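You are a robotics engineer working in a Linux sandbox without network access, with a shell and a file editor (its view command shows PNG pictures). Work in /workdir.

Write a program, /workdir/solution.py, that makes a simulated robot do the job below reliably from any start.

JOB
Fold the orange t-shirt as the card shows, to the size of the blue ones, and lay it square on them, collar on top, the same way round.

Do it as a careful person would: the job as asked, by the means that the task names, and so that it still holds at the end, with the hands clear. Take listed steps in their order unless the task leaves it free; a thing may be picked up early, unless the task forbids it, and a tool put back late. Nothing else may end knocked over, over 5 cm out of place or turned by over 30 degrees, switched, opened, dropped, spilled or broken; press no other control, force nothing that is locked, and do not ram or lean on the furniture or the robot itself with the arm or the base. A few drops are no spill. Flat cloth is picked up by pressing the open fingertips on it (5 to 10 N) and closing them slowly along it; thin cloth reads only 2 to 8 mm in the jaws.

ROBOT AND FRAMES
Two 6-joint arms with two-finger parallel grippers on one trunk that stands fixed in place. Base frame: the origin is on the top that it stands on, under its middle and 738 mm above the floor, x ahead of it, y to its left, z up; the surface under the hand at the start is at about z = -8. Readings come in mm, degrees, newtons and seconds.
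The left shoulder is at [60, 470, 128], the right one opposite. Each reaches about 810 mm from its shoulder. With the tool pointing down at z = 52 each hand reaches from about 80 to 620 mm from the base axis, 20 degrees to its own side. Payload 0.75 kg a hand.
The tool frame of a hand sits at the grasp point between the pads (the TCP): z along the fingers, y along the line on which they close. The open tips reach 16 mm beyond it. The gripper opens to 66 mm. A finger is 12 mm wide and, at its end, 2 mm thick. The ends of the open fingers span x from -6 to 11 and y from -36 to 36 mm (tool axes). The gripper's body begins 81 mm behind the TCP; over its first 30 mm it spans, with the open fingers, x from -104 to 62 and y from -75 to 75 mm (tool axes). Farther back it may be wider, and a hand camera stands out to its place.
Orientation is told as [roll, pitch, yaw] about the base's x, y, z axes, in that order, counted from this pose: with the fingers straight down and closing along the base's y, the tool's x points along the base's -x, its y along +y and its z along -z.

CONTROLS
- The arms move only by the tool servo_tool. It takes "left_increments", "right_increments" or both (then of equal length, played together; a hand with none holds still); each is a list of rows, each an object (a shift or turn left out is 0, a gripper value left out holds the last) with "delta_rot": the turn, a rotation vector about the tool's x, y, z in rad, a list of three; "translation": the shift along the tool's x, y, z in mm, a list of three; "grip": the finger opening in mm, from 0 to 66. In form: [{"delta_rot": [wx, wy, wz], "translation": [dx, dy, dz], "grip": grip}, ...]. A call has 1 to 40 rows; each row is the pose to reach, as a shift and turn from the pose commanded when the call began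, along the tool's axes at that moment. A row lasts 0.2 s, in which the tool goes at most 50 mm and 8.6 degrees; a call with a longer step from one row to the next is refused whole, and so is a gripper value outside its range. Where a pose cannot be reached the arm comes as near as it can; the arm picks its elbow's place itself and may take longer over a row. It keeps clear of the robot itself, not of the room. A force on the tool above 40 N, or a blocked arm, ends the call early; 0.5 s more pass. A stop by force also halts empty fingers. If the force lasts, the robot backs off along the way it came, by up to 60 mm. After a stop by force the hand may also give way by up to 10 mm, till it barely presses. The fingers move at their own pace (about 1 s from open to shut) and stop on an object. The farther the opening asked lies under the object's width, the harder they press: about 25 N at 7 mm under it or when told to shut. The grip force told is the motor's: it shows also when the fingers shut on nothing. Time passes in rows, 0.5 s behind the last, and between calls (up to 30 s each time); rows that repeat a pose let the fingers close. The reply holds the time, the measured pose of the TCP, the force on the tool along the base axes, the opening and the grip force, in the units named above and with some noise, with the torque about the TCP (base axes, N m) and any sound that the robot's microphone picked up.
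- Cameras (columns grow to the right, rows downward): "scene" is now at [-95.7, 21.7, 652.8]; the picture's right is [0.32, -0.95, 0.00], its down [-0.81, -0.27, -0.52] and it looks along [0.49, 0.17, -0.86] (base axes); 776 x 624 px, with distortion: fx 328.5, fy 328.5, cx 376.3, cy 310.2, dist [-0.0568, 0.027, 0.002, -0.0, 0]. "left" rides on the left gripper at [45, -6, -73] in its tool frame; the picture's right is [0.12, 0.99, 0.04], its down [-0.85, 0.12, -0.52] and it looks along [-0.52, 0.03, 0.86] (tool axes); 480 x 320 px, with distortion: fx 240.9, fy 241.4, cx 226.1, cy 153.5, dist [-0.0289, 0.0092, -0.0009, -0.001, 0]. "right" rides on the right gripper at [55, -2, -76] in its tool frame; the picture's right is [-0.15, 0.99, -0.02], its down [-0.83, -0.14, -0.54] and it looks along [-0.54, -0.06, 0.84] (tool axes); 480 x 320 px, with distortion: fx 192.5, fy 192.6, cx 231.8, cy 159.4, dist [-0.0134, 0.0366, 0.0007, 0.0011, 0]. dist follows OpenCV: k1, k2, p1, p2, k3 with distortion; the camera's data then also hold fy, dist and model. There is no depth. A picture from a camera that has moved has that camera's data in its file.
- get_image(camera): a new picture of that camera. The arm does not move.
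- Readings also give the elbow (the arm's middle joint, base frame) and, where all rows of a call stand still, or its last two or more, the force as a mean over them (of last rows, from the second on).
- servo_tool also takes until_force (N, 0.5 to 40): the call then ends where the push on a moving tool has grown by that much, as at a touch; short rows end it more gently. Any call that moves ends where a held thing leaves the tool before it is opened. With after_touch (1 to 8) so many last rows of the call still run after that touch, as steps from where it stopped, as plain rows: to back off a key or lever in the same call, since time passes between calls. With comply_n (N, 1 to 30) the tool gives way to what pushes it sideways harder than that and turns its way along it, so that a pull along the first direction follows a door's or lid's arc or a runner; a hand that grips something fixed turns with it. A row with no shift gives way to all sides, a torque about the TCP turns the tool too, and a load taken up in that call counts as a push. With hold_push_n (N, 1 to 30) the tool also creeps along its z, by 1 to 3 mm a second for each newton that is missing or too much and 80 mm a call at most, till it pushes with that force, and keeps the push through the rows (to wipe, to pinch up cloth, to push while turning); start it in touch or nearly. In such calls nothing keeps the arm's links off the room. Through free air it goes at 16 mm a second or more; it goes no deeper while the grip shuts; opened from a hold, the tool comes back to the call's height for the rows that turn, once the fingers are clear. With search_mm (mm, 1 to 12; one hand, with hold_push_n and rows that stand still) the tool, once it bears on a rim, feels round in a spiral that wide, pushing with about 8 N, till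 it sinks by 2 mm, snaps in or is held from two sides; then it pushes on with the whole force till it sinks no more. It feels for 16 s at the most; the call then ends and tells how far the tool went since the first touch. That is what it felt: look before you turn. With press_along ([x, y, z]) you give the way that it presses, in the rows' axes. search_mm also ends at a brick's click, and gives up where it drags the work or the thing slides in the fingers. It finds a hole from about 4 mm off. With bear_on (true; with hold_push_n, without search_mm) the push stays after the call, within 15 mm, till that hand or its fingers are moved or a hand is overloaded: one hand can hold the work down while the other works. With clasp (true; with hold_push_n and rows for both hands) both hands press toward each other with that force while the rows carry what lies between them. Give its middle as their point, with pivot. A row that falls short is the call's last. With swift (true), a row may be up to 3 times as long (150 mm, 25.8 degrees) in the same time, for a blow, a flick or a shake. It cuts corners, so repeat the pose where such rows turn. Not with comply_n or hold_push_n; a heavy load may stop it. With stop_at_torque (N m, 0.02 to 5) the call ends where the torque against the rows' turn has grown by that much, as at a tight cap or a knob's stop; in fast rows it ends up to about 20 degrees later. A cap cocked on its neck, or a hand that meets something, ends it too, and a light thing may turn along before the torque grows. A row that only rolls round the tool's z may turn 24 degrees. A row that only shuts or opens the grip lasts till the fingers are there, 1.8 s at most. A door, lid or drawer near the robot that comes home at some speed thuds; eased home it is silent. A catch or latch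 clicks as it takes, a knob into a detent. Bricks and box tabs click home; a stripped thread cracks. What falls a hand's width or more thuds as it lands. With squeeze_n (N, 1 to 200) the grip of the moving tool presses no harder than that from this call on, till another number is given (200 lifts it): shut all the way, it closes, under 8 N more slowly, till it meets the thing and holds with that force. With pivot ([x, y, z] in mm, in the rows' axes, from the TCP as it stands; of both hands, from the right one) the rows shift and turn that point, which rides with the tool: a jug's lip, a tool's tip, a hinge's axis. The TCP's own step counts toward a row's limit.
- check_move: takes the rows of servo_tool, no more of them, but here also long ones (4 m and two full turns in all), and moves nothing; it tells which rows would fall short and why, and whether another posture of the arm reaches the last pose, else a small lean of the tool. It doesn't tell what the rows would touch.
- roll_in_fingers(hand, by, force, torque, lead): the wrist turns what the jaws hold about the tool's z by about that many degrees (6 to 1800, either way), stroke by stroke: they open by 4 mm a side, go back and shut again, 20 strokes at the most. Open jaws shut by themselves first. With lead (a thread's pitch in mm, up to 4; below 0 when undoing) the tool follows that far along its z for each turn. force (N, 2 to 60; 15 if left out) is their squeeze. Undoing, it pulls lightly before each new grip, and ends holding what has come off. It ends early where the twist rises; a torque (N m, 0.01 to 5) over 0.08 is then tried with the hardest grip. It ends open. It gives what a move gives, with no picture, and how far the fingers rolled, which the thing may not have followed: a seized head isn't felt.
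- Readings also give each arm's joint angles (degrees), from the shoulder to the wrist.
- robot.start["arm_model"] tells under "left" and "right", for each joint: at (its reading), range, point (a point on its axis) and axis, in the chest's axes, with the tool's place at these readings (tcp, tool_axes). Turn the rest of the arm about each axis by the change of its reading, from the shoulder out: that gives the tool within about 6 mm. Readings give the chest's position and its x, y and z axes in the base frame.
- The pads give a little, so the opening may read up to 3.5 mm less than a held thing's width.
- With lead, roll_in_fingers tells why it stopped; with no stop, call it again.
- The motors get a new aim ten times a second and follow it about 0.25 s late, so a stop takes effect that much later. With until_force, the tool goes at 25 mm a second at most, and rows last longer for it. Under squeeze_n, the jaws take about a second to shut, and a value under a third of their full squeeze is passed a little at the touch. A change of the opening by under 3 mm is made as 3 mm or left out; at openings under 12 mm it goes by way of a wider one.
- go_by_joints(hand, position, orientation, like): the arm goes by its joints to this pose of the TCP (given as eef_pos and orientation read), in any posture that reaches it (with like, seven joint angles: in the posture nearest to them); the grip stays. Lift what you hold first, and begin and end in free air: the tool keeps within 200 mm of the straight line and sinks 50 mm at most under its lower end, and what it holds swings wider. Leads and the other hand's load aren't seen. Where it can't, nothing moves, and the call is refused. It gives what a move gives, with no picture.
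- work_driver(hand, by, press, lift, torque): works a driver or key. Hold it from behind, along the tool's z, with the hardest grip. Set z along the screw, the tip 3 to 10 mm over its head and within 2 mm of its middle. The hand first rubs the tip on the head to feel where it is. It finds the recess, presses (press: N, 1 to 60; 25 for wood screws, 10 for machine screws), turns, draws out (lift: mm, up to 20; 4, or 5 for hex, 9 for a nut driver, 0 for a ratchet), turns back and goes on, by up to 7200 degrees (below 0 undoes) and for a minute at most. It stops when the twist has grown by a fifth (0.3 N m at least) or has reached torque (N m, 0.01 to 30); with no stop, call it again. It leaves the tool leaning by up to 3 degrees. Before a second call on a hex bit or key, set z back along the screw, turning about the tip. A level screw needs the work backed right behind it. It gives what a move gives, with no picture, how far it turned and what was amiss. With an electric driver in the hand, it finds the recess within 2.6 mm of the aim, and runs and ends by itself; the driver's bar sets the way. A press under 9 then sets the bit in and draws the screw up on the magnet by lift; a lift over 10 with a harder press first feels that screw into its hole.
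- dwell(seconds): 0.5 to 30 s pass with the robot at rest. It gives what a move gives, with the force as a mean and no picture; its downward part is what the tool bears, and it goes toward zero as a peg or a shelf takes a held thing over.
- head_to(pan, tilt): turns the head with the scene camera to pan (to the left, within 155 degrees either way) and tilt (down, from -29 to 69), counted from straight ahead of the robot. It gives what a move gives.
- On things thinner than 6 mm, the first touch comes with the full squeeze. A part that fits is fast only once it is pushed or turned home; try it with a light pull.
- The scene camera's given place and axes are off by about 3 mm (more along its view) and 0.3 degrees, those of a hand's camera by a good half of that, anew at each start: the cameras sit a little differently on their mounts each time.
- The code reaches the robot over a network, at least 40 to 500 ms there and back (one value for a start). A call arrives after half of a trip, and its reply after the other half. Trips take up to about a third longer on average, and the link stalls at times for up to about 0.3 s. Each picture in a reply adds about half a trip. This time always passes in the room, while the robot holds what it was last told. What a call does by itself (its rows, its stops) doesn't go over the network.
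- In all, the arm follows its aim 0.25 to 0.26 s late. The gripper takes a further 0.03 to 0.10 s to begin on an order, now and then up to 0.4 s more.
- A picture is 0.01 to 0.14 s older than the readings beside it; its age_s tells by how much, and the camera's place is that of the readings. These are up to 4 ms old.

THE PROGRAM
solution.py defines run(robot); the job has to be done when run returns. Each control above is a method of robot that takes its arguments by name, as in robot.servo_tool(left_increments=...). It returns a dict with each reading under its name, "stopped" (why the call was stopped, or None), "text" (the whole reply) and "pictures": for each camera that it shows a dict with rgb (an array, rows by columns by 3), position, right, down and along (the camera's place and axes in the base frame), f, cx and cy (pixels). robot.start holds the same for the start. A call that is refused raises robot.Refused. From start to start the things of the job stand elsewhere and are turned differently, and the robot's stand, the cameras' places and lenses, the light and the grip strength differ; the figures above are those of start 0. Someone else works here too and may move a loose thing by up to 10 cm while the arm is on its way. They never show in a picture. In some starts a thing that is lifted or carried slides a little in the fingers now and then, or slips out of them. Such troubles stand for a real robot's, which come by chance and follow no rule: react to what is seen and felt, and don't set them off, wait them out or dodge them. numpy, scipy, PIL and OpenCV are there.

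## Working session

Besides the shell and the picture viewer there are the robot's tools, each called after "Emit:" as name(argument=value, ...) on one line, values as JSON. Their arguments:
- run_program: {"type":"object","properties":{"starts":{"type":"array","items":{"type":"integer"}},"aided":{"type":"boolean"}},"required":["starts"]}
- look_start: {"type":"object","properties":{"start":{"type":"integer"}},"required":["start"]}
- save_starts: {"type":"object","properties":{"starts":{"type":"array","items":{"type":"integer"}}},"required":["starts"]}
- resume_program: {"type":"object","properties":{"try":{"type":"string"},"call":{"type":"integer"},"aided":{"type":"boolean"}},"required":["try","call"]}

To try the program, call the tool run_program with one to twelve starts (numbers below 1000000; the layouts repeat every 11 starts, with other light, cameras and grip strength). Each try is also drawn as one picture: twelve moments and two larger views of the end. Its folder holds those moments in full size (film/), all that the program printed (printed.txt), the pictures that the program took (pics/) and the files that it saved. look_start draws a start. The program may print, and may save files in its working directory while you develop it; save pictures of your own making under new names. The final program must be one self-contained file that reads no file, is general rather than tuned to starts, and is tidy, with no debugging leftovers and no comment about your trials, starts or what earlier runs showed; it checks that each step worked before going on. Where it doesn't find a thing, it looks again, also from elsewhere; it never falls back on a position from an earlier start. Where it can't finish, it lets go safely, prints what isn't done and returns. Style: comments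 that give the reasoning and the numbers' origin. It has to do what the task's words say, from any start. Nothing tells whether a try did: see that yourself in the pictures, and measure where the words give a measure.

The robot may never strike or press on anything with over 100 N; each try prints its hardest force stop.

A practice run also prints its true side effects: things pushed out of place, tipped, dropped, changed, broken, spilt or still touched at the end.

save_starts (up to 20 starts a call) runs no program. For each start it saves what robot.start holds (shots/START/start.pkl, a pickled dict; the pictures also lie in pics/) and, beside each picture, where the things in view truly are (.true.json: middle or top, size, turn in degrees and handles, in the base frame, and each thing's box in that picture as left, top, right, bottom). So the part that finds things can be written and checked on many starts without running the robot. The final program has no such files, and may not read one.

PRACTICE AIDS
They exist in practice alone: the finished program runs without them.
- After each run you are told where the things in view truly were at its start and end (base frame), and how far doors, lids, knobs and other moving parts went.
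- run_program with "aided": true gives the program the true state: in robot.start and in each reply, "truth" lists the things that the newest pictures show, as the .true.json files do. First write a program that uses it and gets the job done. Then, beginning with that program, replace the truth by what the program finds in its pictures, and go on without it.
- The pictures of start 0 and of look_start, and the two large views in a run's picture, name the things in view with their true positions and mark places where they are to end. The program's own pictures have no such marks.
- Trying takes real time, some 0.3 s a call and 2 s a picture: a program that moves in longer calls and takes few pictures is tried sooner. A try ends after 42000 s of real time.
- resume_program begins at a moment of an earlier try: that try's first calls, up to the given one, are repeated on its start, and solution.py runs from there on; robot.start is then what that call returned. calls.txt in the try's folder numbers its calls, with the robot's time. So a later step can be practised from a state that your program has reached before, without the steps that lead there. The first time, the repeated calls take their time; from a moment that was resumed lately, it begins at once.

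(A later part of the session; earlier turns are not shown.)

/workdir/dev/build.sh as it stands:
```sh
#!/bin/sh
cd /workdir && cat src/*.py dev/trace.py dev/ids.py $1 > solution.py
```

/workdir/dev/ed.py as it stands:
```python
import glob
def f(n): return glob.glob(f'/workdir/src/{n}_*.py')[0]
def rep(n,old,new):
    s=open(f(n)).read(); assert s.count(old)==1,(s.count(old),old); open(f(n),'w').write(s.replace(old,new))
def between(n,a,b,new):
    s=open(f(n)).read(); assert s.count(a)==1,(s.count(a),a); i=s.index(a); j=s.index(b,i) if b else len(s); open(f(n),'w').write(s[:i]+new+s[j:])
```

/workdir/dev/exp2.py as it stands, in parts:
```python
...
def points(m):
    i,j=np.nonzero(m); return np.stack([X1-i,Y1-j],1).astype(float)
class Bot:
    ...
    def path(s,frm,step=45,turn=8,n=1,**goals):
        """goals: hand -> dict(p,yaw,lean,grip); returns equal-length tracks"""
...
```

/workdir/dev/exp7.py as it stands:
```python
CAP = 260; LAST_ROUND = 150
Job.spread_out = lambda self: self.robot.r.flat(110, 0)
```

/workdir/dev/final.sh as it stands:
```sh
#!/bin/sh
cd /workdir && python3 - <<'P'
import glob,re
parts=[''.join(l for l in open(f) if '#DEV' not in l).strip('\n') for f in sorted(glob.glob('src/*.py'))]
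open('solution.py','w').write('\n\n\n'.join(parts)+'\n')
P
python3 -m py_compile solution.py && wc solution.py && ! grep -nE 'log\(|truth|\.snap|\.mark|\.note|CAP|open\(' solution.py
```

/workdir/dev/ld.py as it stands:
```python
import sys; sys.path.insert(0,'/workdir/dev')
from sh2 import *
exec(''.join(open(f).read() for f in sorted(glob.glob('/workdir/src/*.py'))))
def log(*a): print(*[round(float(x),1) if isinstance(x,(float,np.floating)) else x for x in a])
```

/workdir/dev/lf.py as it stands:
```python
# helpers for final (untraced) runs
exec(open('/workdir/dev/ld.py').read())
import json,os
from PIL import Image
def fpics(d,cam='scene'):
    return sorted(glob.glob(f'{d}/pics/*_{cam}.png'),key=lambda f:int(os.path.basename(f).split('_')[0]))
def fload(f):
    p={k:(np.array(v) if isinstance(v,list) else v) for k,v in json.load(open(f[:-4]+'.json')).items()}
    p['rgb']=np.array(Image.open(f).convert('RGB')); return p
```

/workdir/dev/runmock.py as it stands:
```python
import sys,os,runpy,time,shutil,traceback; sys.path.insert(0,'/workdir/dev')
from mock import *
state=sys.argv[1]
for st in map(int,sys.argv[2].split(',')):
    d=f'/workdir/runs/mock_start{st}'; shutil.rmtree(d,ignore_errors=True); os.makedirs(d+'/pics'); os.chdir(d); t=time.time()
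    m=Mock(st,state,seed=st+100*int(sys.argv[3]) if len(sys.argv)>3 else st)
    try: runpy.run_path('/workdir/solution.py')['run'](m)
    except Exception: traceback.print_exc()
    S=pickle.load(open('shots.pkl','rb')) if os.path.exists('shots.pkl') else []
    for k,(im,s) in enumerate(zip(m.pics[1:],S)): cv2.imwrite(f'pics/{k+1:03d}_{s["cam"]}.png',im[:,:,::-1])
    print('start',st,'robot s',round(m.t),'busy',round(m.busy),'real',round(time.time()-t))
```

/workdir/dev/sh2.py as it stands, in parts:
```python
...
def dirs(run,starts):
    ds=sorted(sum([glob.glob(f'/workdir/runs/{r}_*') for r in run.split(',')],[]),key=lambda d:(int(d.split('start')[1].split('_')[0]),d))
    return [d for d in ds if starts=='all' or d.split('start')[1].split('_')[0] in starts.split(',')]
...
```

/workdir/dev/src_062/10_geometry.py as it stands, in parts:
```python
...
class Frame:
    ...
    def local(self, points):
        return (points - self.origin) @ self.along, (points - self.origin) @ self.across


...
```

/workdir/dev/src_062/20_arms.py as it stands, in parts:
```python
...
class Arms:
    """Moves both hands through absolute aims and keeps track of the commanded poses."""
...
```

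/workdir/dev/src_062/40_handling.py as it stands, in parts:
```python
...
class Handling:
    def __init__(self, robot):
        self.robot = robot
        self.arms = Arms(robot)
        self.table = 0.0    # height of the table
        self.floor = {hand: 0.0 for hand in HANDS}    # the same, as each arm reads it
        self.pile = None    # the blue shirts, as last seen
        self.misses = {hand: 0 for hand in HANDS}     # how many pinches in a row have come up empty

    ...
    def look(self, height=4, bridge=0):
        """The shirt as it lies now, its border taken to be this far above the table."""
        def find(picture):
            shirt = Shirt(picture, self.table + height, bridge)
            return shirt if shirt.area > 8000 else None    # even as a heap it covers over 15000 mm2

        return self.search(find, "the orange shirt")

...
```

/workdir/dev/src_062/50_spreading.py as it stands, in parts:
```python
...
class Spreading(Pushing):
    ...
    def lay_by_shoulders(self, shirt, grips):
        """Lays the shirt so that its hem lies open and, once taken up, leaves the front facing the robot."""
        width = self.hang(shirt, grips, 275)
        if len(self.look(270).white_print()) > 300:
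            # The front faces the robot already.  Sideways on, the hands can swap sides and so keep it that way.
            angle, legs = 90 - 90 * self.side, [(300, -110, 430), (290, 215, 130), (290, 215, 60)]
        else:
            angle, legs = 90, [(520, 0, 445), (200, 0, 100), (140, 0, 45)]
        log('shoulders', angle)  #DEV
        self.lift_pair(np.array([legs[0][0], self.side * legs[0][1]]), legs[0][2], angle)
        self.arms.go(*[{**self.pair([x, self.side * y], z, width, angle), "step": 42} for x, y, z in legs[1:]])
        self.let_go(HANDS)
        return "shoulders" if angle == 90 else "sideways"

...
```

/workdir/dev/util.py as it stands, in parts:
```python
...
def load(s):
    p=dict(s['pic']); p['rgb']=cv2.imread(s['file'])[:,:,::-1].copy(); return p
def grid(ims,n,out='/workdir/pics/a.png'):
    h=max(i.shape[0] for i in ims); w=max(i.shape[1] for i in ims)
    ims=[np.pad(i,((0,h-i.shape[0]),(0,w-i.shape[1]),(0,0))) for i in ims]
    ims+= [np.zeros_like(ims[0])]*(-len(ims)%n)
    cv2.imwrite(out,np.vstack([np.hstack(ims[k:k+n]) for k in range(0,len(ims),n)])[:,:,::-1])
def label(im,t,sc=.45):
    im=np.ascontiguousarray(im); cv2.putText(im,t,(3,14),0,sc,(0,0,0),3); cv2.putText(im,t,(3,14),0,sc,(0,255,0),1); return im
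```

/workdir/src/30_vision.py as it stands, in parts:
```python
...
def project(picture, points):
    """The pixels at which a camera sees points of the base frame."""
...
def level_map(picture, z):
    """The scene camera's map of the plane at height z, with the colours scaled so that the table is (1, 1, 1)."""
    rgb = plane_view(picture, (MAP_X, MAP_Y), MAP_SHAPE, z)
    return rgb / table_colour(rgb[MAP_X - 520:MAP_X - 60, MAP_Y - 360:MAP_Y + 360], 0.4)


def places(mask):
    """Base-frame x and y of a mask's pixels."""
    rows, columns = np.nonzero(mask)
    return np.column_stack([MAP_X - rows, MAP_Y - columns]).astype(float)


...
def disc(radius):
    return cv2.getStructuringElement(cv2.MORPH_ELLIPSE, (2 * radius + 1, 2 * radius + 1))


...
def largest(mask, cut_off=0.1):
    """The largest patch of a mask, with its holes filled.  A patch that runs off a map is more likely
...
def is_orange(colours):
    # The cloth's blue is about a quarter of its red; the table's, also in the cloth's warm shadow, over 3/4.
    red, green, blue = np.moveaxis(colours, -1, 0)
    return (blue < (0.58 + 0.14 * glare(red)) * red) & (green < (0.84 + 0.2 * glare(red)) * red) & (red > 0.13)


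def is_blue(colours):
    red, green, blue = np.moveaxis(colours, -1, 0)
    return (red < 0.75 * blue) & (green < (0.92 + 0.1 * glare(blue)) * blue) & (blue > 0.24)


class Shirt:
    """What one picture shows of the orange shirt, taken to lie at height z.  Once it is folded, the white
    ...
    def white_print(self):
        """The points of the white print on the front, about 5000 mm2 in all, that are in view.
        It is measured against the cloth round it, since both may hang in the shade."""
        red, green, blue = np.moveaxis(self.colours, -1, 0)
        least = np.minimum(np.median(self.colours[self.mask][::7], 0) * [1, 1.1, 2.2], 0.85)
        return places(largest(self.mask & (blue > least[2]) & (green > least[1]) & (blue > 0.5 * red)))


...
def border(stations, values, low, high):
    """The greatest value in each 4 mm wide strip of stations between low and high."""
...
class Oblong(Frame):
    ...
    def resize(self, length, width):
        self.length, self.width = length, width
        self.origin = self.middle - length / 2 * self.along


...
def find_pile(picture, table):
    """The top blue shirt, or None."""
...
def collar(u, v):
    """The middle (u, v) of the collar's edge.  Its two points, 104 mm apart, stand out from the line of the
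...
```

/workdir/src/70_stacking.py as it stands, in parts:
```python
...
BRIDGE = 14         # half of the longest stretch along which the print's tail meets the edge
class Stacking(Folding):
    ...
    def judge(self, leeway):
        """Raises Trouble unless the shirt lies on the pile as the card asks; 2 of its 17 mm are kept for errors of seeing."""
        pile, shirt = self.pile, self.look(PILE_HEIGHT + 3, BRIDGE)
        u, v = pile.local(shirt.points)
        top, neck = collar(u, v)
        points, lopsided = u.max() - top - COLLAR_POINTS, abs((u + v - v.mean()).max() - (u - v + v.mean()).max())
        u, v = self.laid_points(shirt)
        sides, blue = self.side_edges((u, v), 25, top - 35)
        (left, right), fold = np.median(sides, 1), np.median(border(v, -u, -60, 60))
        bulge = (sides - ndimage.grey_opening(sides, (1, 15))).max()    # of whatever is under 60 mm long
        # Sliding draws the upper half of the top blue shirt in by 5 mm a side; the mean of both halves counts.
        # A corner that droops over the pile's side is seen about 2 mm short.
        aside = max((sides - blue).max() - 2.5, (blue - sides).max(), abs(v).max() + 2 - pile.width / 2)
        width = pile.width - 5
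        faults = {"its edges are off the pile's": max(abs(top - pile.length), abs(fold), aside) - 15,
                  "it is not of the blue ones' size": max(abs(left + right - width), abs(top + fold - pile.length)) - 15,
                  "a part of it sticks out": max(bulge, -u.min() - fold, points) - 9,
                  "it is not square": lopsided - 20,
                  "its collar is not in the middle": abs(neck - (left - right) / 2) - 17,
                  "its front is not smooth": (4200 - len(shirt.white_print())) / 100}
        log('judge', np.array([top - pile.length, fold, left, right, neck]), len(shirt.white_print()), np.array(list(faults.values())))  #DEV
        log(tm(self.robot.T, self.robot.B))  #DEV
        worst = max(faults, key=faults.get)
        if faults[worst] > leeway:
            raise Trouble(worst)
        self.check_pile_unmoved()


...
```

```bash
cd /workdir; cat > /tmp/a.py <<'E'
exec(open('/workdir/dev/lf.py').read())
ims=[]
def comp(mask):
    mask = cv2.morphologyEx(mask.astype(np.uint8), cv2.MORPH_OPEN, disc(2))
    count, labels, stats, _ = cv2.connectedComponentsWithStats(mask)
    if count<2: return 0,0
    left, top, width, height, area = stats[1:].T
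    whole = (left > 0) & (top > 0) & (left + width < mask.shape[1]) & (top + height < mask.shape[0])
    return int((area*whole).max()), int((area*~whole).max())
for d in dirs('062','all'):
    fs=fpics(d)[1:26]
    R=[]
    for f in fs:
        p=fload(f)
        R.append([*comp(is_orange(level_map(p,55))),*comp(is_blue(level_map(p,26))),*comp(is_orange(level_map(p,270)))])
    R=np.array(R); print(d[-3:],'min whole/max cut  o55',R[:,0].min(),R[:,1].max(),' blue',R[:,2].min(),R[:,3].max(),' o270',R[:,4].min(),R[:,5].max(), (R[:,4]<R[:,5]/10).sum())
E
time python3 /tmp/a.py
```

```text
103 min whole/max cut  o55 88 108394  blue 26307 0  o270 10032 146854 1
104 min whole/max cut  o55 0 130372  blue 32050 0  o270 2552 203812 2
105 min whole/max cut  o55 0 145977  blue 19685 205  o270 2508 189926 1
106 min whole/max cut  o55 0 146499  blue 23893 0  o270 9898 221211 2
107 min whole/max cut  o55 0 102586  blue 21876 0  o270 2116 223820 2
108 min whole/max cut  o55 178 133856  blue 30982 20  o270 949 183472 1
109 min whole/max cut  o55 0 129047  blue 29337 0  o270 0 183423 1
110 min whole/max cut  o55 0 147326  blue 24941 0  o270 513 275581 11
111 min whole/max cut  o55 0 143138  blue 24865 0  o270 10047 198545 1
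112 min whole/max cut  o55 0 144982  blue 33786 0  o270 22 190082 1
113 min whole/max cut  o55 23123 0  blue 31320 0  o270 9374 0 0
114 min whole/max cut  o55 27673 228  blue 15058 0  o270 11435 0 0
real	0m57.225s
user	0m45.510s
sys	0m14.824s
```

```bash
cd /workdir; diff -r src dev/src_062; cat > /tmp/a.py <<'E'
exec(open('/workdir/dev/lf.py').read())
ims=[];n=0
for d in dirs('062','all'):
    for f in fpics(d)[1:70]:
        p=fload(f); n+=1
        col=level_map(p,4); o=is_orange(col)
        mask = cv2.morphologyEx(o.astype(np.uint8), cv2.MORPH_OPEN, disc(2))
        count, labels, stats, _ = cv2.connectedComponentsWithStats(mask)
        if count<2: continue
        left, top, width, height, area = stats[1:].T
        whole = (left > 0) & (top > 0) & (left + width < mask.shape[1]) & (top + height < mask.shape[0])
        a,b=area.argmax(),np.argmax(area*np.where(whole,1,.1))
        if a!=b:
            print(f,area[a],area[b])
            im=np.clip(col*200,0,255).astype(np.uint8); im[labels==a+1]//=2; m=labels==b+1; im[m]=im[m]//2+np.array([0,120,0],np.uint8)
            ims.append(cv2.resize(im,(413,240)))
        elif not whole[a] and len(ims)<3:
            ims.append(cv2.resize(np.clip(col*200,0,255).astype(np.uint8),(413,240)))
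print(n); grid(ims[:12],3)
E
time python3 /tmp/a.py
```

```text
diff -r src/30_vision.py dev/src_062/30_vision.py
72,74c72,73
< def largest(mask, cut_off=0.1):
<     """The largest patch of a mask, with its holes filled.  A patch that runs off a map is more likely
<     a wall or furniture of that colour than a shirt, so only the share cut_off of its area counts."""
---
> def largest(mask):
>     """The largest patch of a mask, with its holes filled."""
79,81c78
<     left, top, width, height, area = stats[1:].T
<     whole = (left > 0) & (top > 0) & (left + width < mask.shape[1]) & (top + height < mask.shape[0])
<     return ndimage.binary_fill_holes(labels == 1 + np.argmax(area * np.where(whole, 1, cut_off)))
---
>     return ndimage.binary_fill_holes(labels == 1 + stats[1:, cv2.CC_STAT_AREA].argmax())
161,162d157
<     if not len(values):
<         raise Trouble("there is no cloth to measure")
174c169
<     u, v = Frame(point, -inward).local(point + 70 - np.argwhere(largest(is_orange(view), cut_off=1)))
---
>     u, v = Frame(point, -inward).local(point + 70 - np.argwhere(largest(is_orange(view))))
668
real	0m54.285s
user	0m44.955s
sys	0m10.309s
```

View /workdir/pics/a.png

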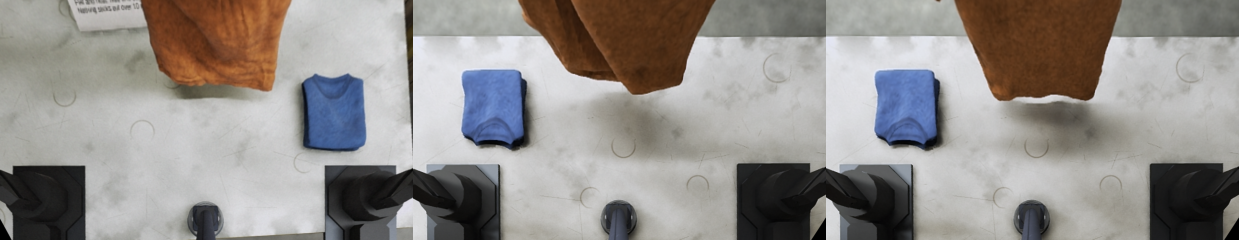

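```bash
cd /workdir; cat > /tmp/a.py <<'E'
exec(open('/workdir/dev/lf.py').read())
ims=[];n=0
p=fload('/workdir/runs/062_start107/pics/441_scene.png')
for z in (43,58,65,75): s=Shirt(p,z,BRIDGE); print(z,s.area,s.points.mean(0))
for d in dirs('062','all'):
    k=0
    for f in fpics(d)[1:(200 if d[-3:] in('107','110') else 30)]:
        p=fload(f)
        o=is_orange(level_map(p,4))
        if o[0,400:840].sum()<250: continue
        s=Shirt(p,270); w=s.white_print()
        im=np.clip(s.colours*200,0,255).astype(np.uint8)
        cv2.drawContours(im,cv2.findContours(s.mask.astype(np.uint8),0,1)[0],-1,(0,255,0),4)
        ims.append(label(cv2.resize(im,(320,186)),f'{d[-3:]} {s.area} {len(w)}',.45))
print(len(ims)); grid(ims[:24],4)
E
time python3 /tmp/a.py
```

```text
43 26937 [312.4 -63.4]
58 25631 [302.6 -61.9]
65 25015 [298.1 -61.2]
75 24200 [291.6 -60.2]
17
real	0m27.835s
user	0m25.181s
sys	0m4.146s
```

View /workdir/pics/a.png

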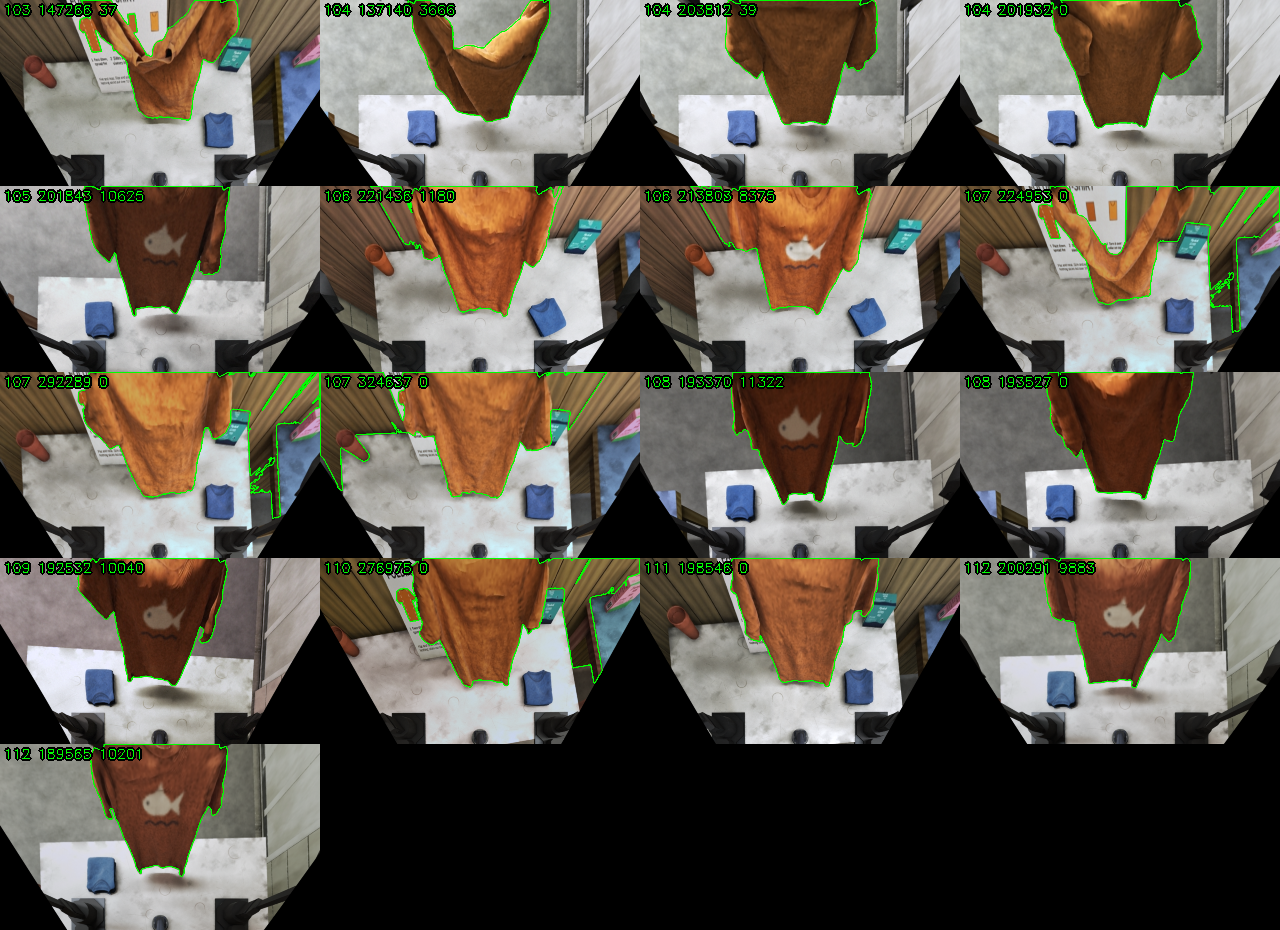

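```bash
cd /workdir; cat > /tmp/e.py <<'E'
exec(open('/workdir/dev/ed.py').read())
rep(30,"def largest(mask, cut_off=0.1):","def largest(mask, cut_off=0.2):")
rep(50,"        if len(self.look(270).white_print()) > 300:\n","        if len(self.look(270).white_print()) > 2500:    # hanging, the whole print covers 10000 mm2 of the map\n")
E
python3 /tmp/e.py
cat > dev/fm.py <<'E'
# measures the laid shirt against the pile in untraced tries: at the laying place and at the end
exec(open('/workdir/dev/lf.py').read())
ims=[]
def view(p,fr,z,L):
    U,V=np.meshgrid(np.arange(L/2+150,L/2-150,-1.),np.arange(130,-130,-1.),indexing='ij')
    P=fr.origin+U[...,None]*fr.along+V[...,None]*fr.across
    q=project(p,np.concatenate([P,np.full(U.shape+(1,),z)],-1)).astype(np.float32)
    return cv2.remap(p['rgb'],q[...,0],q[...,1],cv2.INTER_CUBIC)
for d in dirs(sys.argv[1],sys.argv[2]):
    calls=[l.split()[-1] for l in open(d+'/calls.txt') if l.strip()]
    allp=sorted(glob.glob(d+'/pics/*.png'),key=lambda f:int(os.path.basename(f).split('_')[0]))
    gi=[i for i,c in enumerate(calls) if c=='get_image']; allp=allp[-len(gi):]
    tr=[k for k in range(len(gi)-2) if gi[k+2]==gi[k]+2 and all('scene' in allp[k+j] for j in range(3))]
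    if not tr: print(d,'no judge'); continue
    k=tr[-1]; pj=fload(allp[k])
    j=k
    while 'scene' in allp[j]: j-=1
    while 'scene' not in allp[j]: j-=1
    pp=fload(allp[j-1])
    # table height from the pile's apparent size (180 x 213 true)
    z=0.
    for _ in range(2):
        pile=find_pile(pp,z); z+= (pp['position'][2]-z-26)*(1-(180+209)/(pile.width+pile.length))
    z=float(np.clip(z,-15,12)); pile=find_pile(pp,z)
    sh=Shirt(pj,z+43,BRIDGE); u,v=pile.local(sh.points); top,neck=collar(u,v)
    u,v=pile.local(places(sh.mask&Shirt(pj,z+58,BRIDGE).mask))
    sides=np.array([border(u,s*v,25,top-35) for s in (1,-1)]); l,r=np.median(sides,1); fold=np.median(border(v,-u,-60,60))
    print(d[-3:],f'z{z:5.0f} pile {pile.width:.0f}x{pile.length:.0f} | size {l+r:.0f}x{top+fold:.0f} | edges top {top-pile.length:+.0f} fold {fold:+.0f} left {l-pile.width/2:+.0f} right {r-pile.width/2:+.0f} | max out side {abs(v).max()-pile.width/2:+.0f} fold {-u.min():+.0f} | neck {neck-(l-r)/2:+.0f}')
    im=view(pj,pile,z+48,pile.length)
    for m,col in((0,(0,255,255)),(15,(0,255,0))):
        cv2.rectangle(im,(int(130-pile.width/2-m),int(150-pile.length/2-m)),(int(130+pile.width/2+m),int(150+pile.length/2+m)),col,1)
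    ims.append(label(im,d[-3:],.5))
grid(ims,int(sys.argv[3]))
E
python3 dev/fm.py 062 103,104,105,106,108,109,110,111,112,113,114 4
```

```text
103 z  -14 pile 169x220 | size 172x213 | edges top -8 fold +2 left -2 right +6 | max out side +8 fold +5 | neck +6
104 z  -15 pile 169x211 | size 176x220 | edges top +7 fold +2 left +7 right +1 | max out side +15 fold +4 | neck -1
105 z   -9 pile 176x214 | size 179x205 | edges top -7 fold -2 left +2 right +2 | max out side +9 fold +6 | neck -2
106 z   -8 pile 176x214 | size 173x207 | edges top -7 fold -0 left -4 right +1 | max out side +6 fold +1 | neck +4
108 z  -15 pile 168x209 | size 196x222 | edges top +12 fold +1 left +16 right +12 | max out side +27 fold +3 | neck -4
109 z  -15 pile 165x212 | size 179x218 | edges top +4 fold +1 left +5 right +8 | max out side +16 fold +8 | neck -0
110 z  -15 pile 168x213 | size 175x223 | edges top +4 fold +5 left -3 right +10 | max out side +15 fold +10 | neck +20
111 z  -15 pile 169x217 | size 188x225 | edges top +9 fold -1 left +6 right +12 | max out side +15 fold +2 | neck +5
112 z  -15 pile 168x211 | size 186x211 | edges top +6 fold -7 left +16 right +2 | max out side +21 fold -4 | neck -9
113 z  -15 pile 165x212 | size 174x210 | edges top +5 fold -7 left +0 right +9 | max out side +20 fold -2 | neck +2
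114 z  -15 pile 167x219 | size 188x218 | edges top -1 fold +1 left +11 right +10 | max out side +21 fold +3 | neck -2
```

View /workdir/pics/a.png

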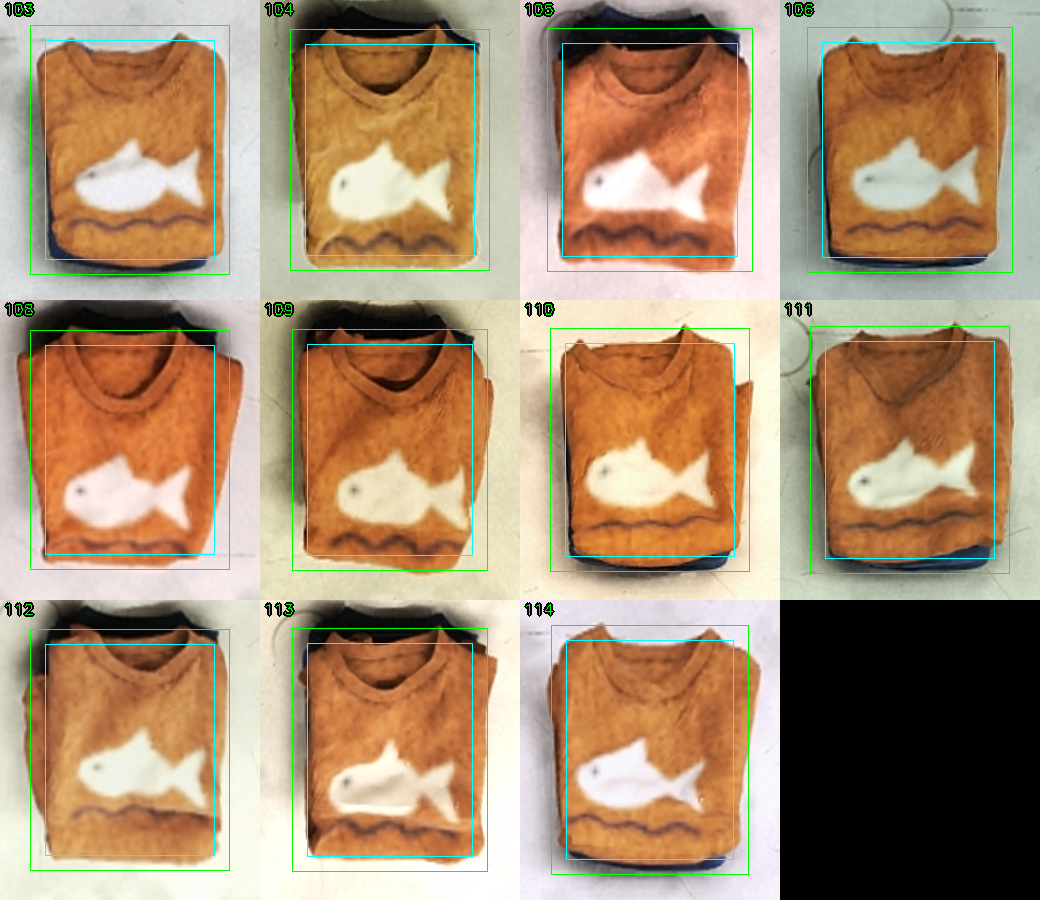

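```bash
cd /workdir; python3 - <<'E'
s=open('dev/fm.py').read()
s=s.replace('''    z=0.
    for _ in range(2):
        pile=find_pile(pp,z); z+= (pp['position'][2]-z-26)*(1-(180+209)/(pile.width+pile.length))
    z=float(np.clip(z,-15,12)); pile=find_pile(pp,z)
''','''    z=0.; p0=fload(fpics(d)[2])
    for _ in range(2):
        pile=find_pile(p0,z); z+= (pp['position'][2]-z-26)*(1-(180+213)/(pile.width+pile.length))
    z=ZS.get(d[-3:],z); first=find_pile(p0,z); pile=find_pile(pp,z); pile.resize(first.length,first.width)
''').replace("ims=[]\n","ims=[]\nZS=json.load(open('/workdir/dev/zs.json'))\n",1).replace("| neck","| q85 {np.quantile(sides.sum(0),.85):.0f} box {np.ptp(v):.0f} | neck")
open('dev/fm.py','w').write(s)
open('dev/zs.json','w').write('{}')
E
python3 dev/fm.py 062 103,104,105,106,108,109,110,111,112,113,114 4; grep -n "Refused" src/*.py
```

```text
103 z   -6 pile 179x213 | size 171x211 | edges top -7 fold +4 left -8 right -0 | max out side +1 fold +7 | q85 178 box 181 | neck +6
104 z   -5 pile 178x214 | size 172x217 | edges top +3 fold -1 left -0 right -6 | max out side +9 fold -0 | q85 179 box 184 | neck -1
105 z   -8 pile 181x212 | size 179x205 | edges top -6 fold -1 left -1 right -1 | max out side +6 fold +6 | q85 189 box 192 | neck -2
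106 z  -13 pile 180x213 | size 175x209 | edges top -5 fold +2 left -5 right +0 | max out side +5 fold +3 | q85 184 box 185 | neck +0
108 z   -1 pile 181x212 | size 191x217 | edges top +9 fold -3 left +7 right +3 | max out side +19 fold -2 | q85 210 box 216 | neck -4
109 z   -6 pile 181x213 | size 176x215 | edges top +3 fold -1 left -4 right -1 | max out side +7 fold +6 | q85 186 box 189 | neck -1
110 z  -16 pile 179x215 | size 175x224 | edges top +4 fold +5 left -9 right +4 | max out side +9 fold +9 | q85 184 box 188 | neck +20
111 z   -5 pile 178x214 | size 185x221 | edges top +8 fold -1 left +0 right +6 | max out side +8 fold +2 | q85 190 box 195 | neck +5
112 z  -11 pile 180x213 | size 185x210 | edges top +5 fold -8 left +10 right -5 | max out side +15 fold -5 | q85 191 box 196 | neck -9
113 z  -12 pile 179x214 | size 173x208 | edges top +3 fold -9 left -7 right +1 | max out side +12 fold -4 | q85 175 box 190 | neck +2
114 z   -7 pile 179x213 | size 186x215 | edges top -1 fold +3 left +4 right +3 | max out side +14 fold +5 | q85 200 box 204 | neck -2
src/40_handling.py:157:        except (Trouble, self.robot.Refused):
src/40_handling.py:170:            except (Trouble, self.robot.Refused) as trouble:
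src/70_stacking.py:161:            except (Trouble, self.robot.Refused) as trouble:
src/70_stacking.py:189:    except (Trouble, robot.Refused) as trouble:
src/70_stacking.py:190:        with suppress(Trouble, robot.Refused):
```

```bash
cd /workdir; cat > /tmp/e.py <<'E'
exec(open('/workdir/dev/ed.py').read())
rep(70,'''        width = pile.width - 5
''','''        widths = abs(left + right - pile.width + 5), np.quantile(sides.sum(0), 0.85) - pile.width - 2    # mostly, at most
''')
rep(70,'''max(abs(left + right - width), abs(top + fold - pile.length)) - 15,''','''max(*widths, abs(top + fold - pile.length)) - 15,''')
rep(40,'''        self.arms = Arms(robot)
''','''        self.arms = Arms(robot)
        self.troubles = (Trouble, robot.Refused, ValueError)    # the last is numpy's, if a picture leaves nothing to measure
''')
rep(40,"        except (Trouble, self.robot.Refused):\n","        except self.troubles:\n")
rep(40,"            except (Trouble, self.robot.Refused) as trouble:\n","            except self.troubles as trouble:\n")
rep(70,"            except (Trouble, self.robot.Refused) as trouble:\n","            except self.troubles as trouble:\n")
rep(70,"    except (Trouble, robot.Refused) as trouble:\n        with suppress(Trouble, robot.Refused):\n","    except job.troubles as trouble:\n        with suppress(*job.troubles):\n")
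E
python3 /tmp/e.py; diff -r src dev/src_062 | grep '^<'; sh dev/build.sh dev/exp7.py && timeout 500 python3 dev/runmock.py down 0,6 2>&1 | tail -20
```

```text
< def largest(mask, cut_off=0.2):
<     """The largest patch of a mask, with its holes filled.  A patch that runs off a map is more likely
<     a wall or furniture of that colour than a shirt, so only the share cut_off of its area counts."""
<     left, top, width, height, area = stats[1:].T
<     whole = (left > 0) & (top > 0) & (left + width < mask.shape[1]) & (top + height < mask.shape[0])
<     return ndimage.binary_fill_holes(labels == 1 + np.argmax(area * np.where(whole, 1, cut_off)))
<     if not len(values):
<         raise Trouble("there is no cloth to measure")
<     u, v = Frame(point, -inward).local(point + 70 - np.argwhere(largest(is_orange(view), cut_off=1)))
<         self.troubles = (Trouble, robot.Refused, ValueError)    # the last is numpy's, if a picture leaves nothing to measure
<         except self.troubles:
<             except self.troubles as trouble:
<         if len(self.look(270).white_print()) > 2500:    # hanging, the whole print covers 10000 mm2 of the map
<         widths = abs(left + right - pile.width + 5), np.quantile(sides.sum(0), 0.85) - pile.width - 2    # mostly, at most
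<                   "it is not of the blue ones' size": max(*widths, abs(top + fold - pile.length)) - 15,
<             except self.troubles as trouble:
<     except job.troubles as trouble:
<         with suppress(*job.troubles):
Folding again, because it is folded to 138 by 429 mm, with 10 mm sticking out.
Folding again, because it is folded to 153 by 231 mm, with 10 mm sticking out.
Folding again, because it is folded to 157 by 234 mm, with 9 mm sticking out.
Not done: the orange shirt does not lie neatly on the pile: its front is not smooth.
Not done: the pile is not back in its place as it should be: the orange shirt has been rumpled on the way.
start 0 robot s 296 busy 84 real 16
Folding again, because it is folded to 140 by 428 mm, with 10 mm sticking out.
Folding again, because its front is not smooth.
Not done: the orange shirt does not lie neatly on the pile: its front is not smooth.
Not done: the pile is not back in its place as it should be: the orange shirt has been rumpled on the way.
start 6 robot s 323 busy 92 real 18
```

```bash
cd /workdir; sh dev/final.sh && cp solution.py dev/final_063.py && rm -rf dev/src_063 && cp -r src dev/src_063; awk 'length>130' solution.py | wc -l; python3 -m pyflakes solution.py 2>&1 | head; tail -75 solution.py; df -h /workdir | tail -1
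```

```text
 1620 11310 87061 solution.py
0
python3.13: No module named pyflakes
        points, lopsided = u.max() - top - COLLAR_POINTS, abs((u + v - v.mean()).max() - (u - v + v.mean()).max())
        u, v = self.laid_points(shirt)
        sides, blue = self.side_edges((u, v), 25, top - 35)
        (left, right), fold = np.median(sides, 1), np.median(border(v, -u, -60, 60))
        bulge = (sides - ndimage.grey_opening(sides, (1, 15))).max()    # of whatever is under 60 mm long
        # Sliding draws the upper half of the top blue shirt in by 5 mm a side; the mean of both halves counts.
        # A corner that droops over the pile's side is seen about 2 mm short.
        aside = max((sides - blue).max() - 2.5, (blue - sides).max(), abs(v).max() + 2 - pile.width / 2)
        widths = abs(left + right - pile.width + 5), np.quantile(sides.sum(0), 0.85) - pile.width - 2    # mostly, at most
        faults = {"its edges are off the pile's": max(abs(top - pile.length), abs(fold), aside) - 15,
                  "it is not of the blue ones' size": max(*widths, abs(top + fold - pile.length)) - 15,
                  "a part of it sticks out": max(bulge, -u.min() - fold, points) - 9,
                  "it is not square": lopsided - 20,
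                  "its collar is not in the middle": abs(neck - (left - right) / 2) - 17,
                  "its front is not smooth": (4200 - len(shirt.white_print())) / 100}
        worst = max(faults, key=faults.get)
        if faults[worst] > leeway:
            raise Trouble(worst)
        self.check_pile_unmoved()


# ---------------------------------------------------------------------------
# The job.  Cloth falls differently each time, so a shirt that has not come out
# neatly is taken up and folded again.
# ---------------------------------------------------------------------------

LAST_ROUND = 1900    # s; a round takes about 330, and the first one to begin after this is the last


class Job(Stacking):
    def fold_and_stack(self):
        """Returns why the shirt does not lie neatly on the pile in the end, or None if it does."""
        for number in itertools.count():
            time = self.arms.reply["time_s"]
            last = time > LAST_ROUND or number > 15
            leeway = np.clip((time - 350) / 170, 0, 8)    # from the card's 17 mm to the 25 that still count as neat
            try:
                if number:
                    self.uncover_pile()
                self.clear_table()
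                self.spread_out()
                self.fold(leeway + 30 * last)
                self.swap_places()
                self.lay_on_pile(*self.attempt(self.take_packet, leeway + 30 * last, tries=2))
                self.judge(leeway)
                return None
            except self.troubles as trouble:
                self.recover()
                if last:
                    return str(trouble)
                print(f"Folding again, because {trouble}.")

    def put_pile_back(self):
        """It may end 50 mm and 30 degrees off; about half of that is kept for errors of seeing."""
        if not self.stacked:
            self.uncover_pile()
        self.slide_pile(self.home, lambda way, turn: np.linalg.norm(way) < 22 and abs(turn) < 14)
        if self.stacked and len(self.look(PILE_HEIGHT + 15, BRIDGE).white_print()) < 3500:
            raise Trouble("the orange shirt has been rumpled on the way")


def run(robot):
    job = Job(robot)
    undone = "the orange shirt is not folded"
    try:
        job.attempt(job.survey)
        why = job.fold_and_stack()
        if why:
            print(f"Not done: the orange shirt does not lie neatly on the pile: {why}.")
        undone = "the pile is not back in its place as it should be"
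        job.put_pile_back()
    except job.troubles as trouble:
        with suppress(*job.troubles):
            job.recover()
        print(f"Not done: {undone}: {trouble}.")
/dev/vda        252G  8.7G   73G  11% /
```

Emit:
run_program(starts=[115,116,117,118,119,120,121,122,123,124,125], aided=false)

```text
start 115: the program ran to its end; ended at 339 s after 187 calls; force stops 0; side effects: none; picture: runs/063_start115/film.png
truly, at the start (base frame, mm): orange t-shirt middle [314.0, -116.0, 19.0], its own corners (two of the hem, then the upper outer ends) [[317.0, -65.0, -8.0], [334.0, -128.0, -9.0], [362.0, -190.0, -8.0], [257.0, -67.0, -8.0]], the middle of its top edge [318.0, -173.0, 12.0], 21% lying open; folded blue t-shirt middle [357.0, 276.0, 20.0]; folded blue t-shirt middle [356.0, 284.0, 0.0]
truly, at the end (base frame, mm): orange t-shirt middle [376.0, 266.0, 39.0], its own corners (two of the hem, then the upper outer ends) [[273.0, 308.0, 35.0], [364.0, 355.0, 42.0], [395.0, 321.0, 43.0], [320.0, 296.0, 31.0]], the middle of its top edge [288.0, 338.0, 33.0], 26% lying open; folded blue t-shirt middle [370.0, 270.0, 16.0]; folded blue t-shirt middle [371.0, 277.0, -1.0]

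start 116: the program ran to its end; ended at 2370 s after 1352 calls; force stops 0; side effects: none; picture: runs/063_start116/film.png
truly, at the start (base frame, mm): orange t-shirt middle [270.0, 3.0, 24.0], its own corners (two of the hem, then the upper outer ends) [[277.0, 54.0, -3.0], [289.0, -11.0, -4.0], [312.0, -75.0, -3.0], [217.0, 57.0, -3.0]], the middle of its top edge [270.0, -54.0, 17.0], 20% lying open; folded blue t-shirt middle [293.0, 385.0, 25.0]; folded blue t-shirt middle [287.0, 390.0, 5.0]
truly, at the end (base frame, mm): orange t-shirt middle [321.0, 410.0, 45.0], its own corners (two of the hem, then the upper outer ends) [[221.0, 352.0, 47.0], [226.0, 481.0, 35.0], [321.0, 435.0, 48.0], [290.0, 477.0, 40.0]], the middle of its top edge [210.0, 397.0, 48.0], 26% lying open; folded blue t-shirt middle [316.0, 412.0, 21.0]; folded blue t-shirt middle [311.0, 414.0, 4.0]
Folding again, because it is not of the blue ones' size.
Folding again, because a hand has caught only some of the fold's layers.
Folding again, because it is not of the blue ones' size.
Folding again, because its edges are off the pile's.
Folding again, because the left hand holds nothing.
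Folding again, because the left hand holds nothing.
Folding again, because it is not of the blue ones' size.

start 117: the program ran to its end; ended at 1295 s after 702 calls; force stops 0; side effects: none; picture: runs/063_start117/film.png
truly, at the start (base frame, mm): orange t-shirt middle [252.0, 54.0, 23.0], its own corners (two of the hem, then the upper outer ends) [[249.0, 2.0, -5.0], [232.0, 66.0, -5.0], [205.0, 128.0, -5.0], [309.0, 4.0, -5.0]], the middle of its top edge [248.0, 111.0, 16.0], 20% lying open; folded blue t-shirt middle [310.0, -434.0, 24.0]; folded blue t-shirt middle [318.0, -436.0, 4.0]; folding card middle [693.0, -21.0, 127.0], turned -84.0 degrees
truly, at the end (base frame, mm): orange t-shirt middle [309.0, -465.0, 41.0], its own corners (two of the hem, then the upper outer ends) [[375.0, -387.0, 41.0], [438.0, -455.0, 35.0], [337.0, -439.0, 43.0], [364.0, -454.0, 30.0]], the middle of its top edge [410.0, -431.0, 42.0], 26% lying open; folded blue t-shirt middle [326.0, -452.0, 19.0]; folded blue t-shirt middle [335.0, -455.0, 2.0]; flower pot middle [636.0, 605.0, 40.0], turned -32.0 degrees
Folding again, because it is folded to 183 by 201 mm, with 4 mm sticking out.
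Folding again, because it is folded to 146 by 433 mm, with 17 mm sticking out.
Folding again, because its collar is not in the middle.
Folding again, because its edges are off the pile's.

start 118: the program ran to its end; ended at 854 s after 475 calls; force stops 0; side effects: none; picture: runs/063_start118/film.png
truly, at the start (base frame, mm): orange t-shirt middle [264.0, 207.0, 28.0], its own corners (two of the hem, then the upper outer ends) [[238.0, 163.0, 0.0], [252.0, 227.0, 0.0], [256.0, 295.0, 0.0], [292.0, 137.0, 0.0]], the middle of its top edge [286.0, 260.0, 21.0], 20% lying open; clothes peg box middle [742.0, -438.0, 49.0], turned -97.0 degrees; folded blue t-shirt middle [187.0, -200.0, 29.0]; folded blue t-shirt middle [191.0, -207.0, 9.0]; folding card middle [674.0, 180.0, 132.0], turned -88.0 degrees
truly, at the end (base frame, mm): orange t-shirt middle [169.0, -200.0, 46.0], its own corners (two of the hem, then the upper outer ends) [[255.0, -162.0, 46.0], [230.0, -270.0, 44.0], [233.0, -240.0, 40.0], [239.0, -184.0, 45.0]], the middle of its top edge [281.0, -209.0, 39.0], 27% lying open; folded blue t-shirt middle [182.0, -202.0, 24.0]; folded blue t-shirt middle [186.0, -207.0, 7.0]
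Folding again, because it is not of the blue ones' size.
Folding again, because it is folded to 175 by 193 mm, with 21 mm sticking out.

start 119: the program ran to its end; ended at 897 s after 521 calls; force stops 0; side effects: none; picture: runs/063_start119/film.png
truly, at the start (base frame, mm): orange t-shirt middle [308.0, -261.0, 26.0], its own corners (two of the hem, then the upper outer ends) [[343.0, -224.0, -2.0], [316.0, -283.0, -2.0], [296.0, -349.0, -2.0], [296.0, -186.0, -2.0]], the middle of its top edge [274.0, -307.0, 19.0], 20% lying open; folded blue t-shirt middle [266.0, 215.0, 27.0]; folded blue t-shirt middle [258.0, 213.0, 7.0]
truly, at the end (base frame, mm): orange t-shirt middle [290.0, 216.0, 43.0], its own corners (two of the hem, then the upper outer ends) [[270.0, 108.0, 43.0], [187.0, 162.0, 49.0], [259.0, 226.0, 42.0], [238.0, 231.0, 39.0]], the middle of its top edge [226.0, 129.0, 41.0], 25% lying open; folded blue t-shirt middle [289.0, 206.0, 22.0]; folded blue t-shirt middle [278.0, 204.0, 5.0]
Folding again, because a hand has caught only some of the fold's layers.
Folding again, because it is not square.

start 120: the program ran to its end; ended at 405 s after 203 calls; force stops 0; side effects: none; picture: runs/063_start120/film.png
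truly, at the start (base frame, mm): orange t-shirt middle [298.0, -19.0, 26.0], its own corners (two of the hem, then the upper outer ends) [[311.0, 31.0, -1.0], [315.0, -34.0, -2.0], [330.0, -101.0, -2.0], [252.0, 41.0, -2.0]], the middle of its top edge [291.0, -75.0, 19.0], 20% lying open; folded blue t-shirt middle [422.0, 362.0, 27.0]; folded blue t-shirt middle [413.0, 362.0, 7.0]
truly, at the end (base frame, mm): orange t-shirt middle [420.0, 361.0, 46.0], its own corners (two of the hem, then the upper outer ends) [[366.0, 293.0, 57.0], [294.0, 356.0, 45.0], [418.0, 344.0, 48.0], [356.0, 383.0, 49.0]], the middle of its top edge [342.0, 291.0, 43.0], 24% lying open; folded blue t-shirt middle [412.0, 349.0, 23.0]; folded blue t-shirt middle [403.0, 353.0, 6.0]

start 121: the program ran to its end; ended at 318 s after 182 calls; force stops 0; side effects: none; picture: runs/063_start121/film.png
truly, at the start (base frame, mm): orange t-shirt middle [190.0, 219.0, 20.0], its own corners (two of the hem, then the upper outer ends) [[198.0, 168.0, -7.0], [168.0, 226.0, -7.0], [128.0, 282.0, -7.0], [256.0, 182.0, -7.0]], the middle of its top edge [175.0, 274.0, 13.0], 20% lying open; folded blue t-shirt middle [224.0, -185.0, 21.0]; folded blue t-shirt middle [230.0, -190.0, 1.0]; clothes peg box middle [790.0, -413.0, 42.0], turned -90.0 degrees
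truly, at the end (base frame, mm): orange t-shirt middle [210.0, -183.0, 39.0], its own corners (two of the hem, then the upper outer ends) [[302.0, -125.0, 34.0], [318.0, -224.0, 30.0], [222.0, -195.0, 33.0], [265.0, -150.0, 36.0]], the middle of its top edge [321.0, -175.0, 23.0], 25% lying open; folded blue t-shirt middle [230.0, -181.0, 16.0]; folded blue t-shirt middle [237.0, -185.0, -1.0]

start 122: the program ran to its end; ended at 1499 s after 800 calls; force stops 1, the hardest at 40 N; side effects: none; picture: runs/063_start122/film.png
truly, at the start (base frame, mm): orange t-shirt middle [172.0, 118.0, 26.0], its own corners (two of the hem, then the upper outer ends) [[178.0, 66.0, -1.0], [150.0, 126.0, -2.0], [113.0, 183.0, -2.0], [237.0, 78.0, -2.0]], the middle of its top edge [159.0, 173.0, 19.0], 20% lying open; folded blue t-shirt middle [262.0, -213.0, 27.0]; folded blue t-shirt middle [269.0, -219.0, 7.0]; clothes peg box middle [763.0, -483.0, 47.0], turned -94.0 degrees
truly, at the end (base frame, mm): orange t-shirt middle [240.0, -210.0, 48.0], its own corners (two of the hem, then the upper outer ends) [[350.0, -197.0, 44.0], [346.0, -268.0, 43.0], [272.0, -150.0, 54.0], [283.0, -183.0, 45.0]], the middle of its top edge [352.0, -195.0, 46.0], 24% lying open; folded blue t-shirt middle [266.0, -213.0, 23.0]; folded blue t-shirt middle [274.0, -218.0, 5.0]
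Folding again, because a part of it sticks out.
Folding again, because a part of it sticks out.
Folding again, because its edges are off the pile's.
Folding again, because its front is not smooth.

start 123: the program ran to its end; ended at 1143 s after 615 calls; force stops 0; side effects: none; picture: runs/063_start123/film.png
truly, at the start (base frame, mm): orange t-shirt middle [322.0, -84.0, 22.0], its own corners (two of the hem, then the upper outer ends) [[342.0, -37.0, -5.0], [336.0, -102.0, -6.0], [341.0, -170.0, -6.0], [286.0, -18.0, -6.0]], the middle of its top edge [306.0, -139.0, 15.0], 20% lying open; folded blue t-shirt middle [297.0, 303.0, 23.0]; folded blue t-shirt middle [289.0, 306.0, 3.0]
truly, at the end (base frame, mm): orange t-shirt middle [307.0, 306.0, 41.0], its own corners (two of the hem, then the upper outer ends) [[229.0, 236.0, 43.0], [198.0, 337.0, 34.0], [246.0, 289.0, 52.0], [252.0, 334.0, 45.0]], the middle of its top edge [211.0, 265.0, 41.0], 25% lying open; folded blue t-shirt middle [307.0, 305.0, 18.0]; folded blue t-shirt middle [298.0, 307.0, 1.0]
Folding again, because it is folded to 142 by 440 mm, with 14 mm sticking out.
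Folding again, because it is folded to 200 by 134 mm, with 8 mm sticking out.
Folding again, because it is not square.

start 124: the program ran to its end; ended at 332 s after 179 calls; force stops 0; side effects: none; picture: runs/063_start124/film.png
truly, at the start (base frame, mm): orange t-shirt middle [327.0, -115.0, 22.0], its own corners (two of the hem, then the upper outer ends) [[343.0, -65.0, -5.0], [344.0, -131.0, -6.0], [356.0, -198.0, -6.0], [284.0, -52.0, -6.0]], the middle of its top edge [318.0, -171.0, 15.0], 20% lying open; folded blue t-shirt middle [337.0, 285.0, 23.0]; folded blue t-shirt middle [329.0, 287.0, 3.0]
truly, at the end (base frame, mm): orange t-shirt middle [348.0, 291.0, 44.0], its own corners (two of the hem, then the upper outer ends) [[269.0, 225.0, 39.0], [269.0, 314.0, 35.0], [345.0, 232.0, 44.0], [295.0, 332.0, 55.0]], the middle of its top edge [253.0, 225.0, 36.0], 26% lying open; folded blue t-shirt middle [336.0, 283.0, 19.0]; folded blue t-shirt middle [328.0, 284.0, 1.0]

start 125: the program ran to its end; ended at 837 s after 414 calls; force stops 0; side effects: none; picture: runs/063_start125/film.png
truly, at the start (base frame, mm): orange t-shirt middle [270.0, 207.0, 26.0], its own corners (two of the hem, then the upper outer ends) [[267.0, 156.0, -1.0], [251.0, 219.0, -2.0], [224.0, 282.0, -2.0], [327.0, 157.0, -2.0]], the middle of its top edge [267.0, 264.0, 19.0], 20% lying open; clothes peg box middle [752.0, -453.0, 47.0], turned -96.0 degrees; flower pot middle [638.0, 708.0, 43.0], turned -43.0 degrees; folded blue t-shirt middle [133.0, -166.0, 27.0]; folding card middle [681.0, 172.0, 130.0], turned -85.0 degrees
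truly, at the end (base frame, mm): orange t-shirt middle [119.0, -172.0, 46.0], its own corners (two of the hem, then the upper outer ends) [[195.0, -136.0, 41.0], [200.0, -179.0, 41.0], [151.0, -121.0, 53.0], [177.0, -241.0, 43.0]], the middle of its top edge [231.0, -148.0, 38.0], 25% lying open; folded blue t-shirt middle [131.0, -167.0, 22.0]; folded blue t-shirt middle [137.0, -175.0, 5.0]
Folding again, because it is not of the blue ones' size.
```

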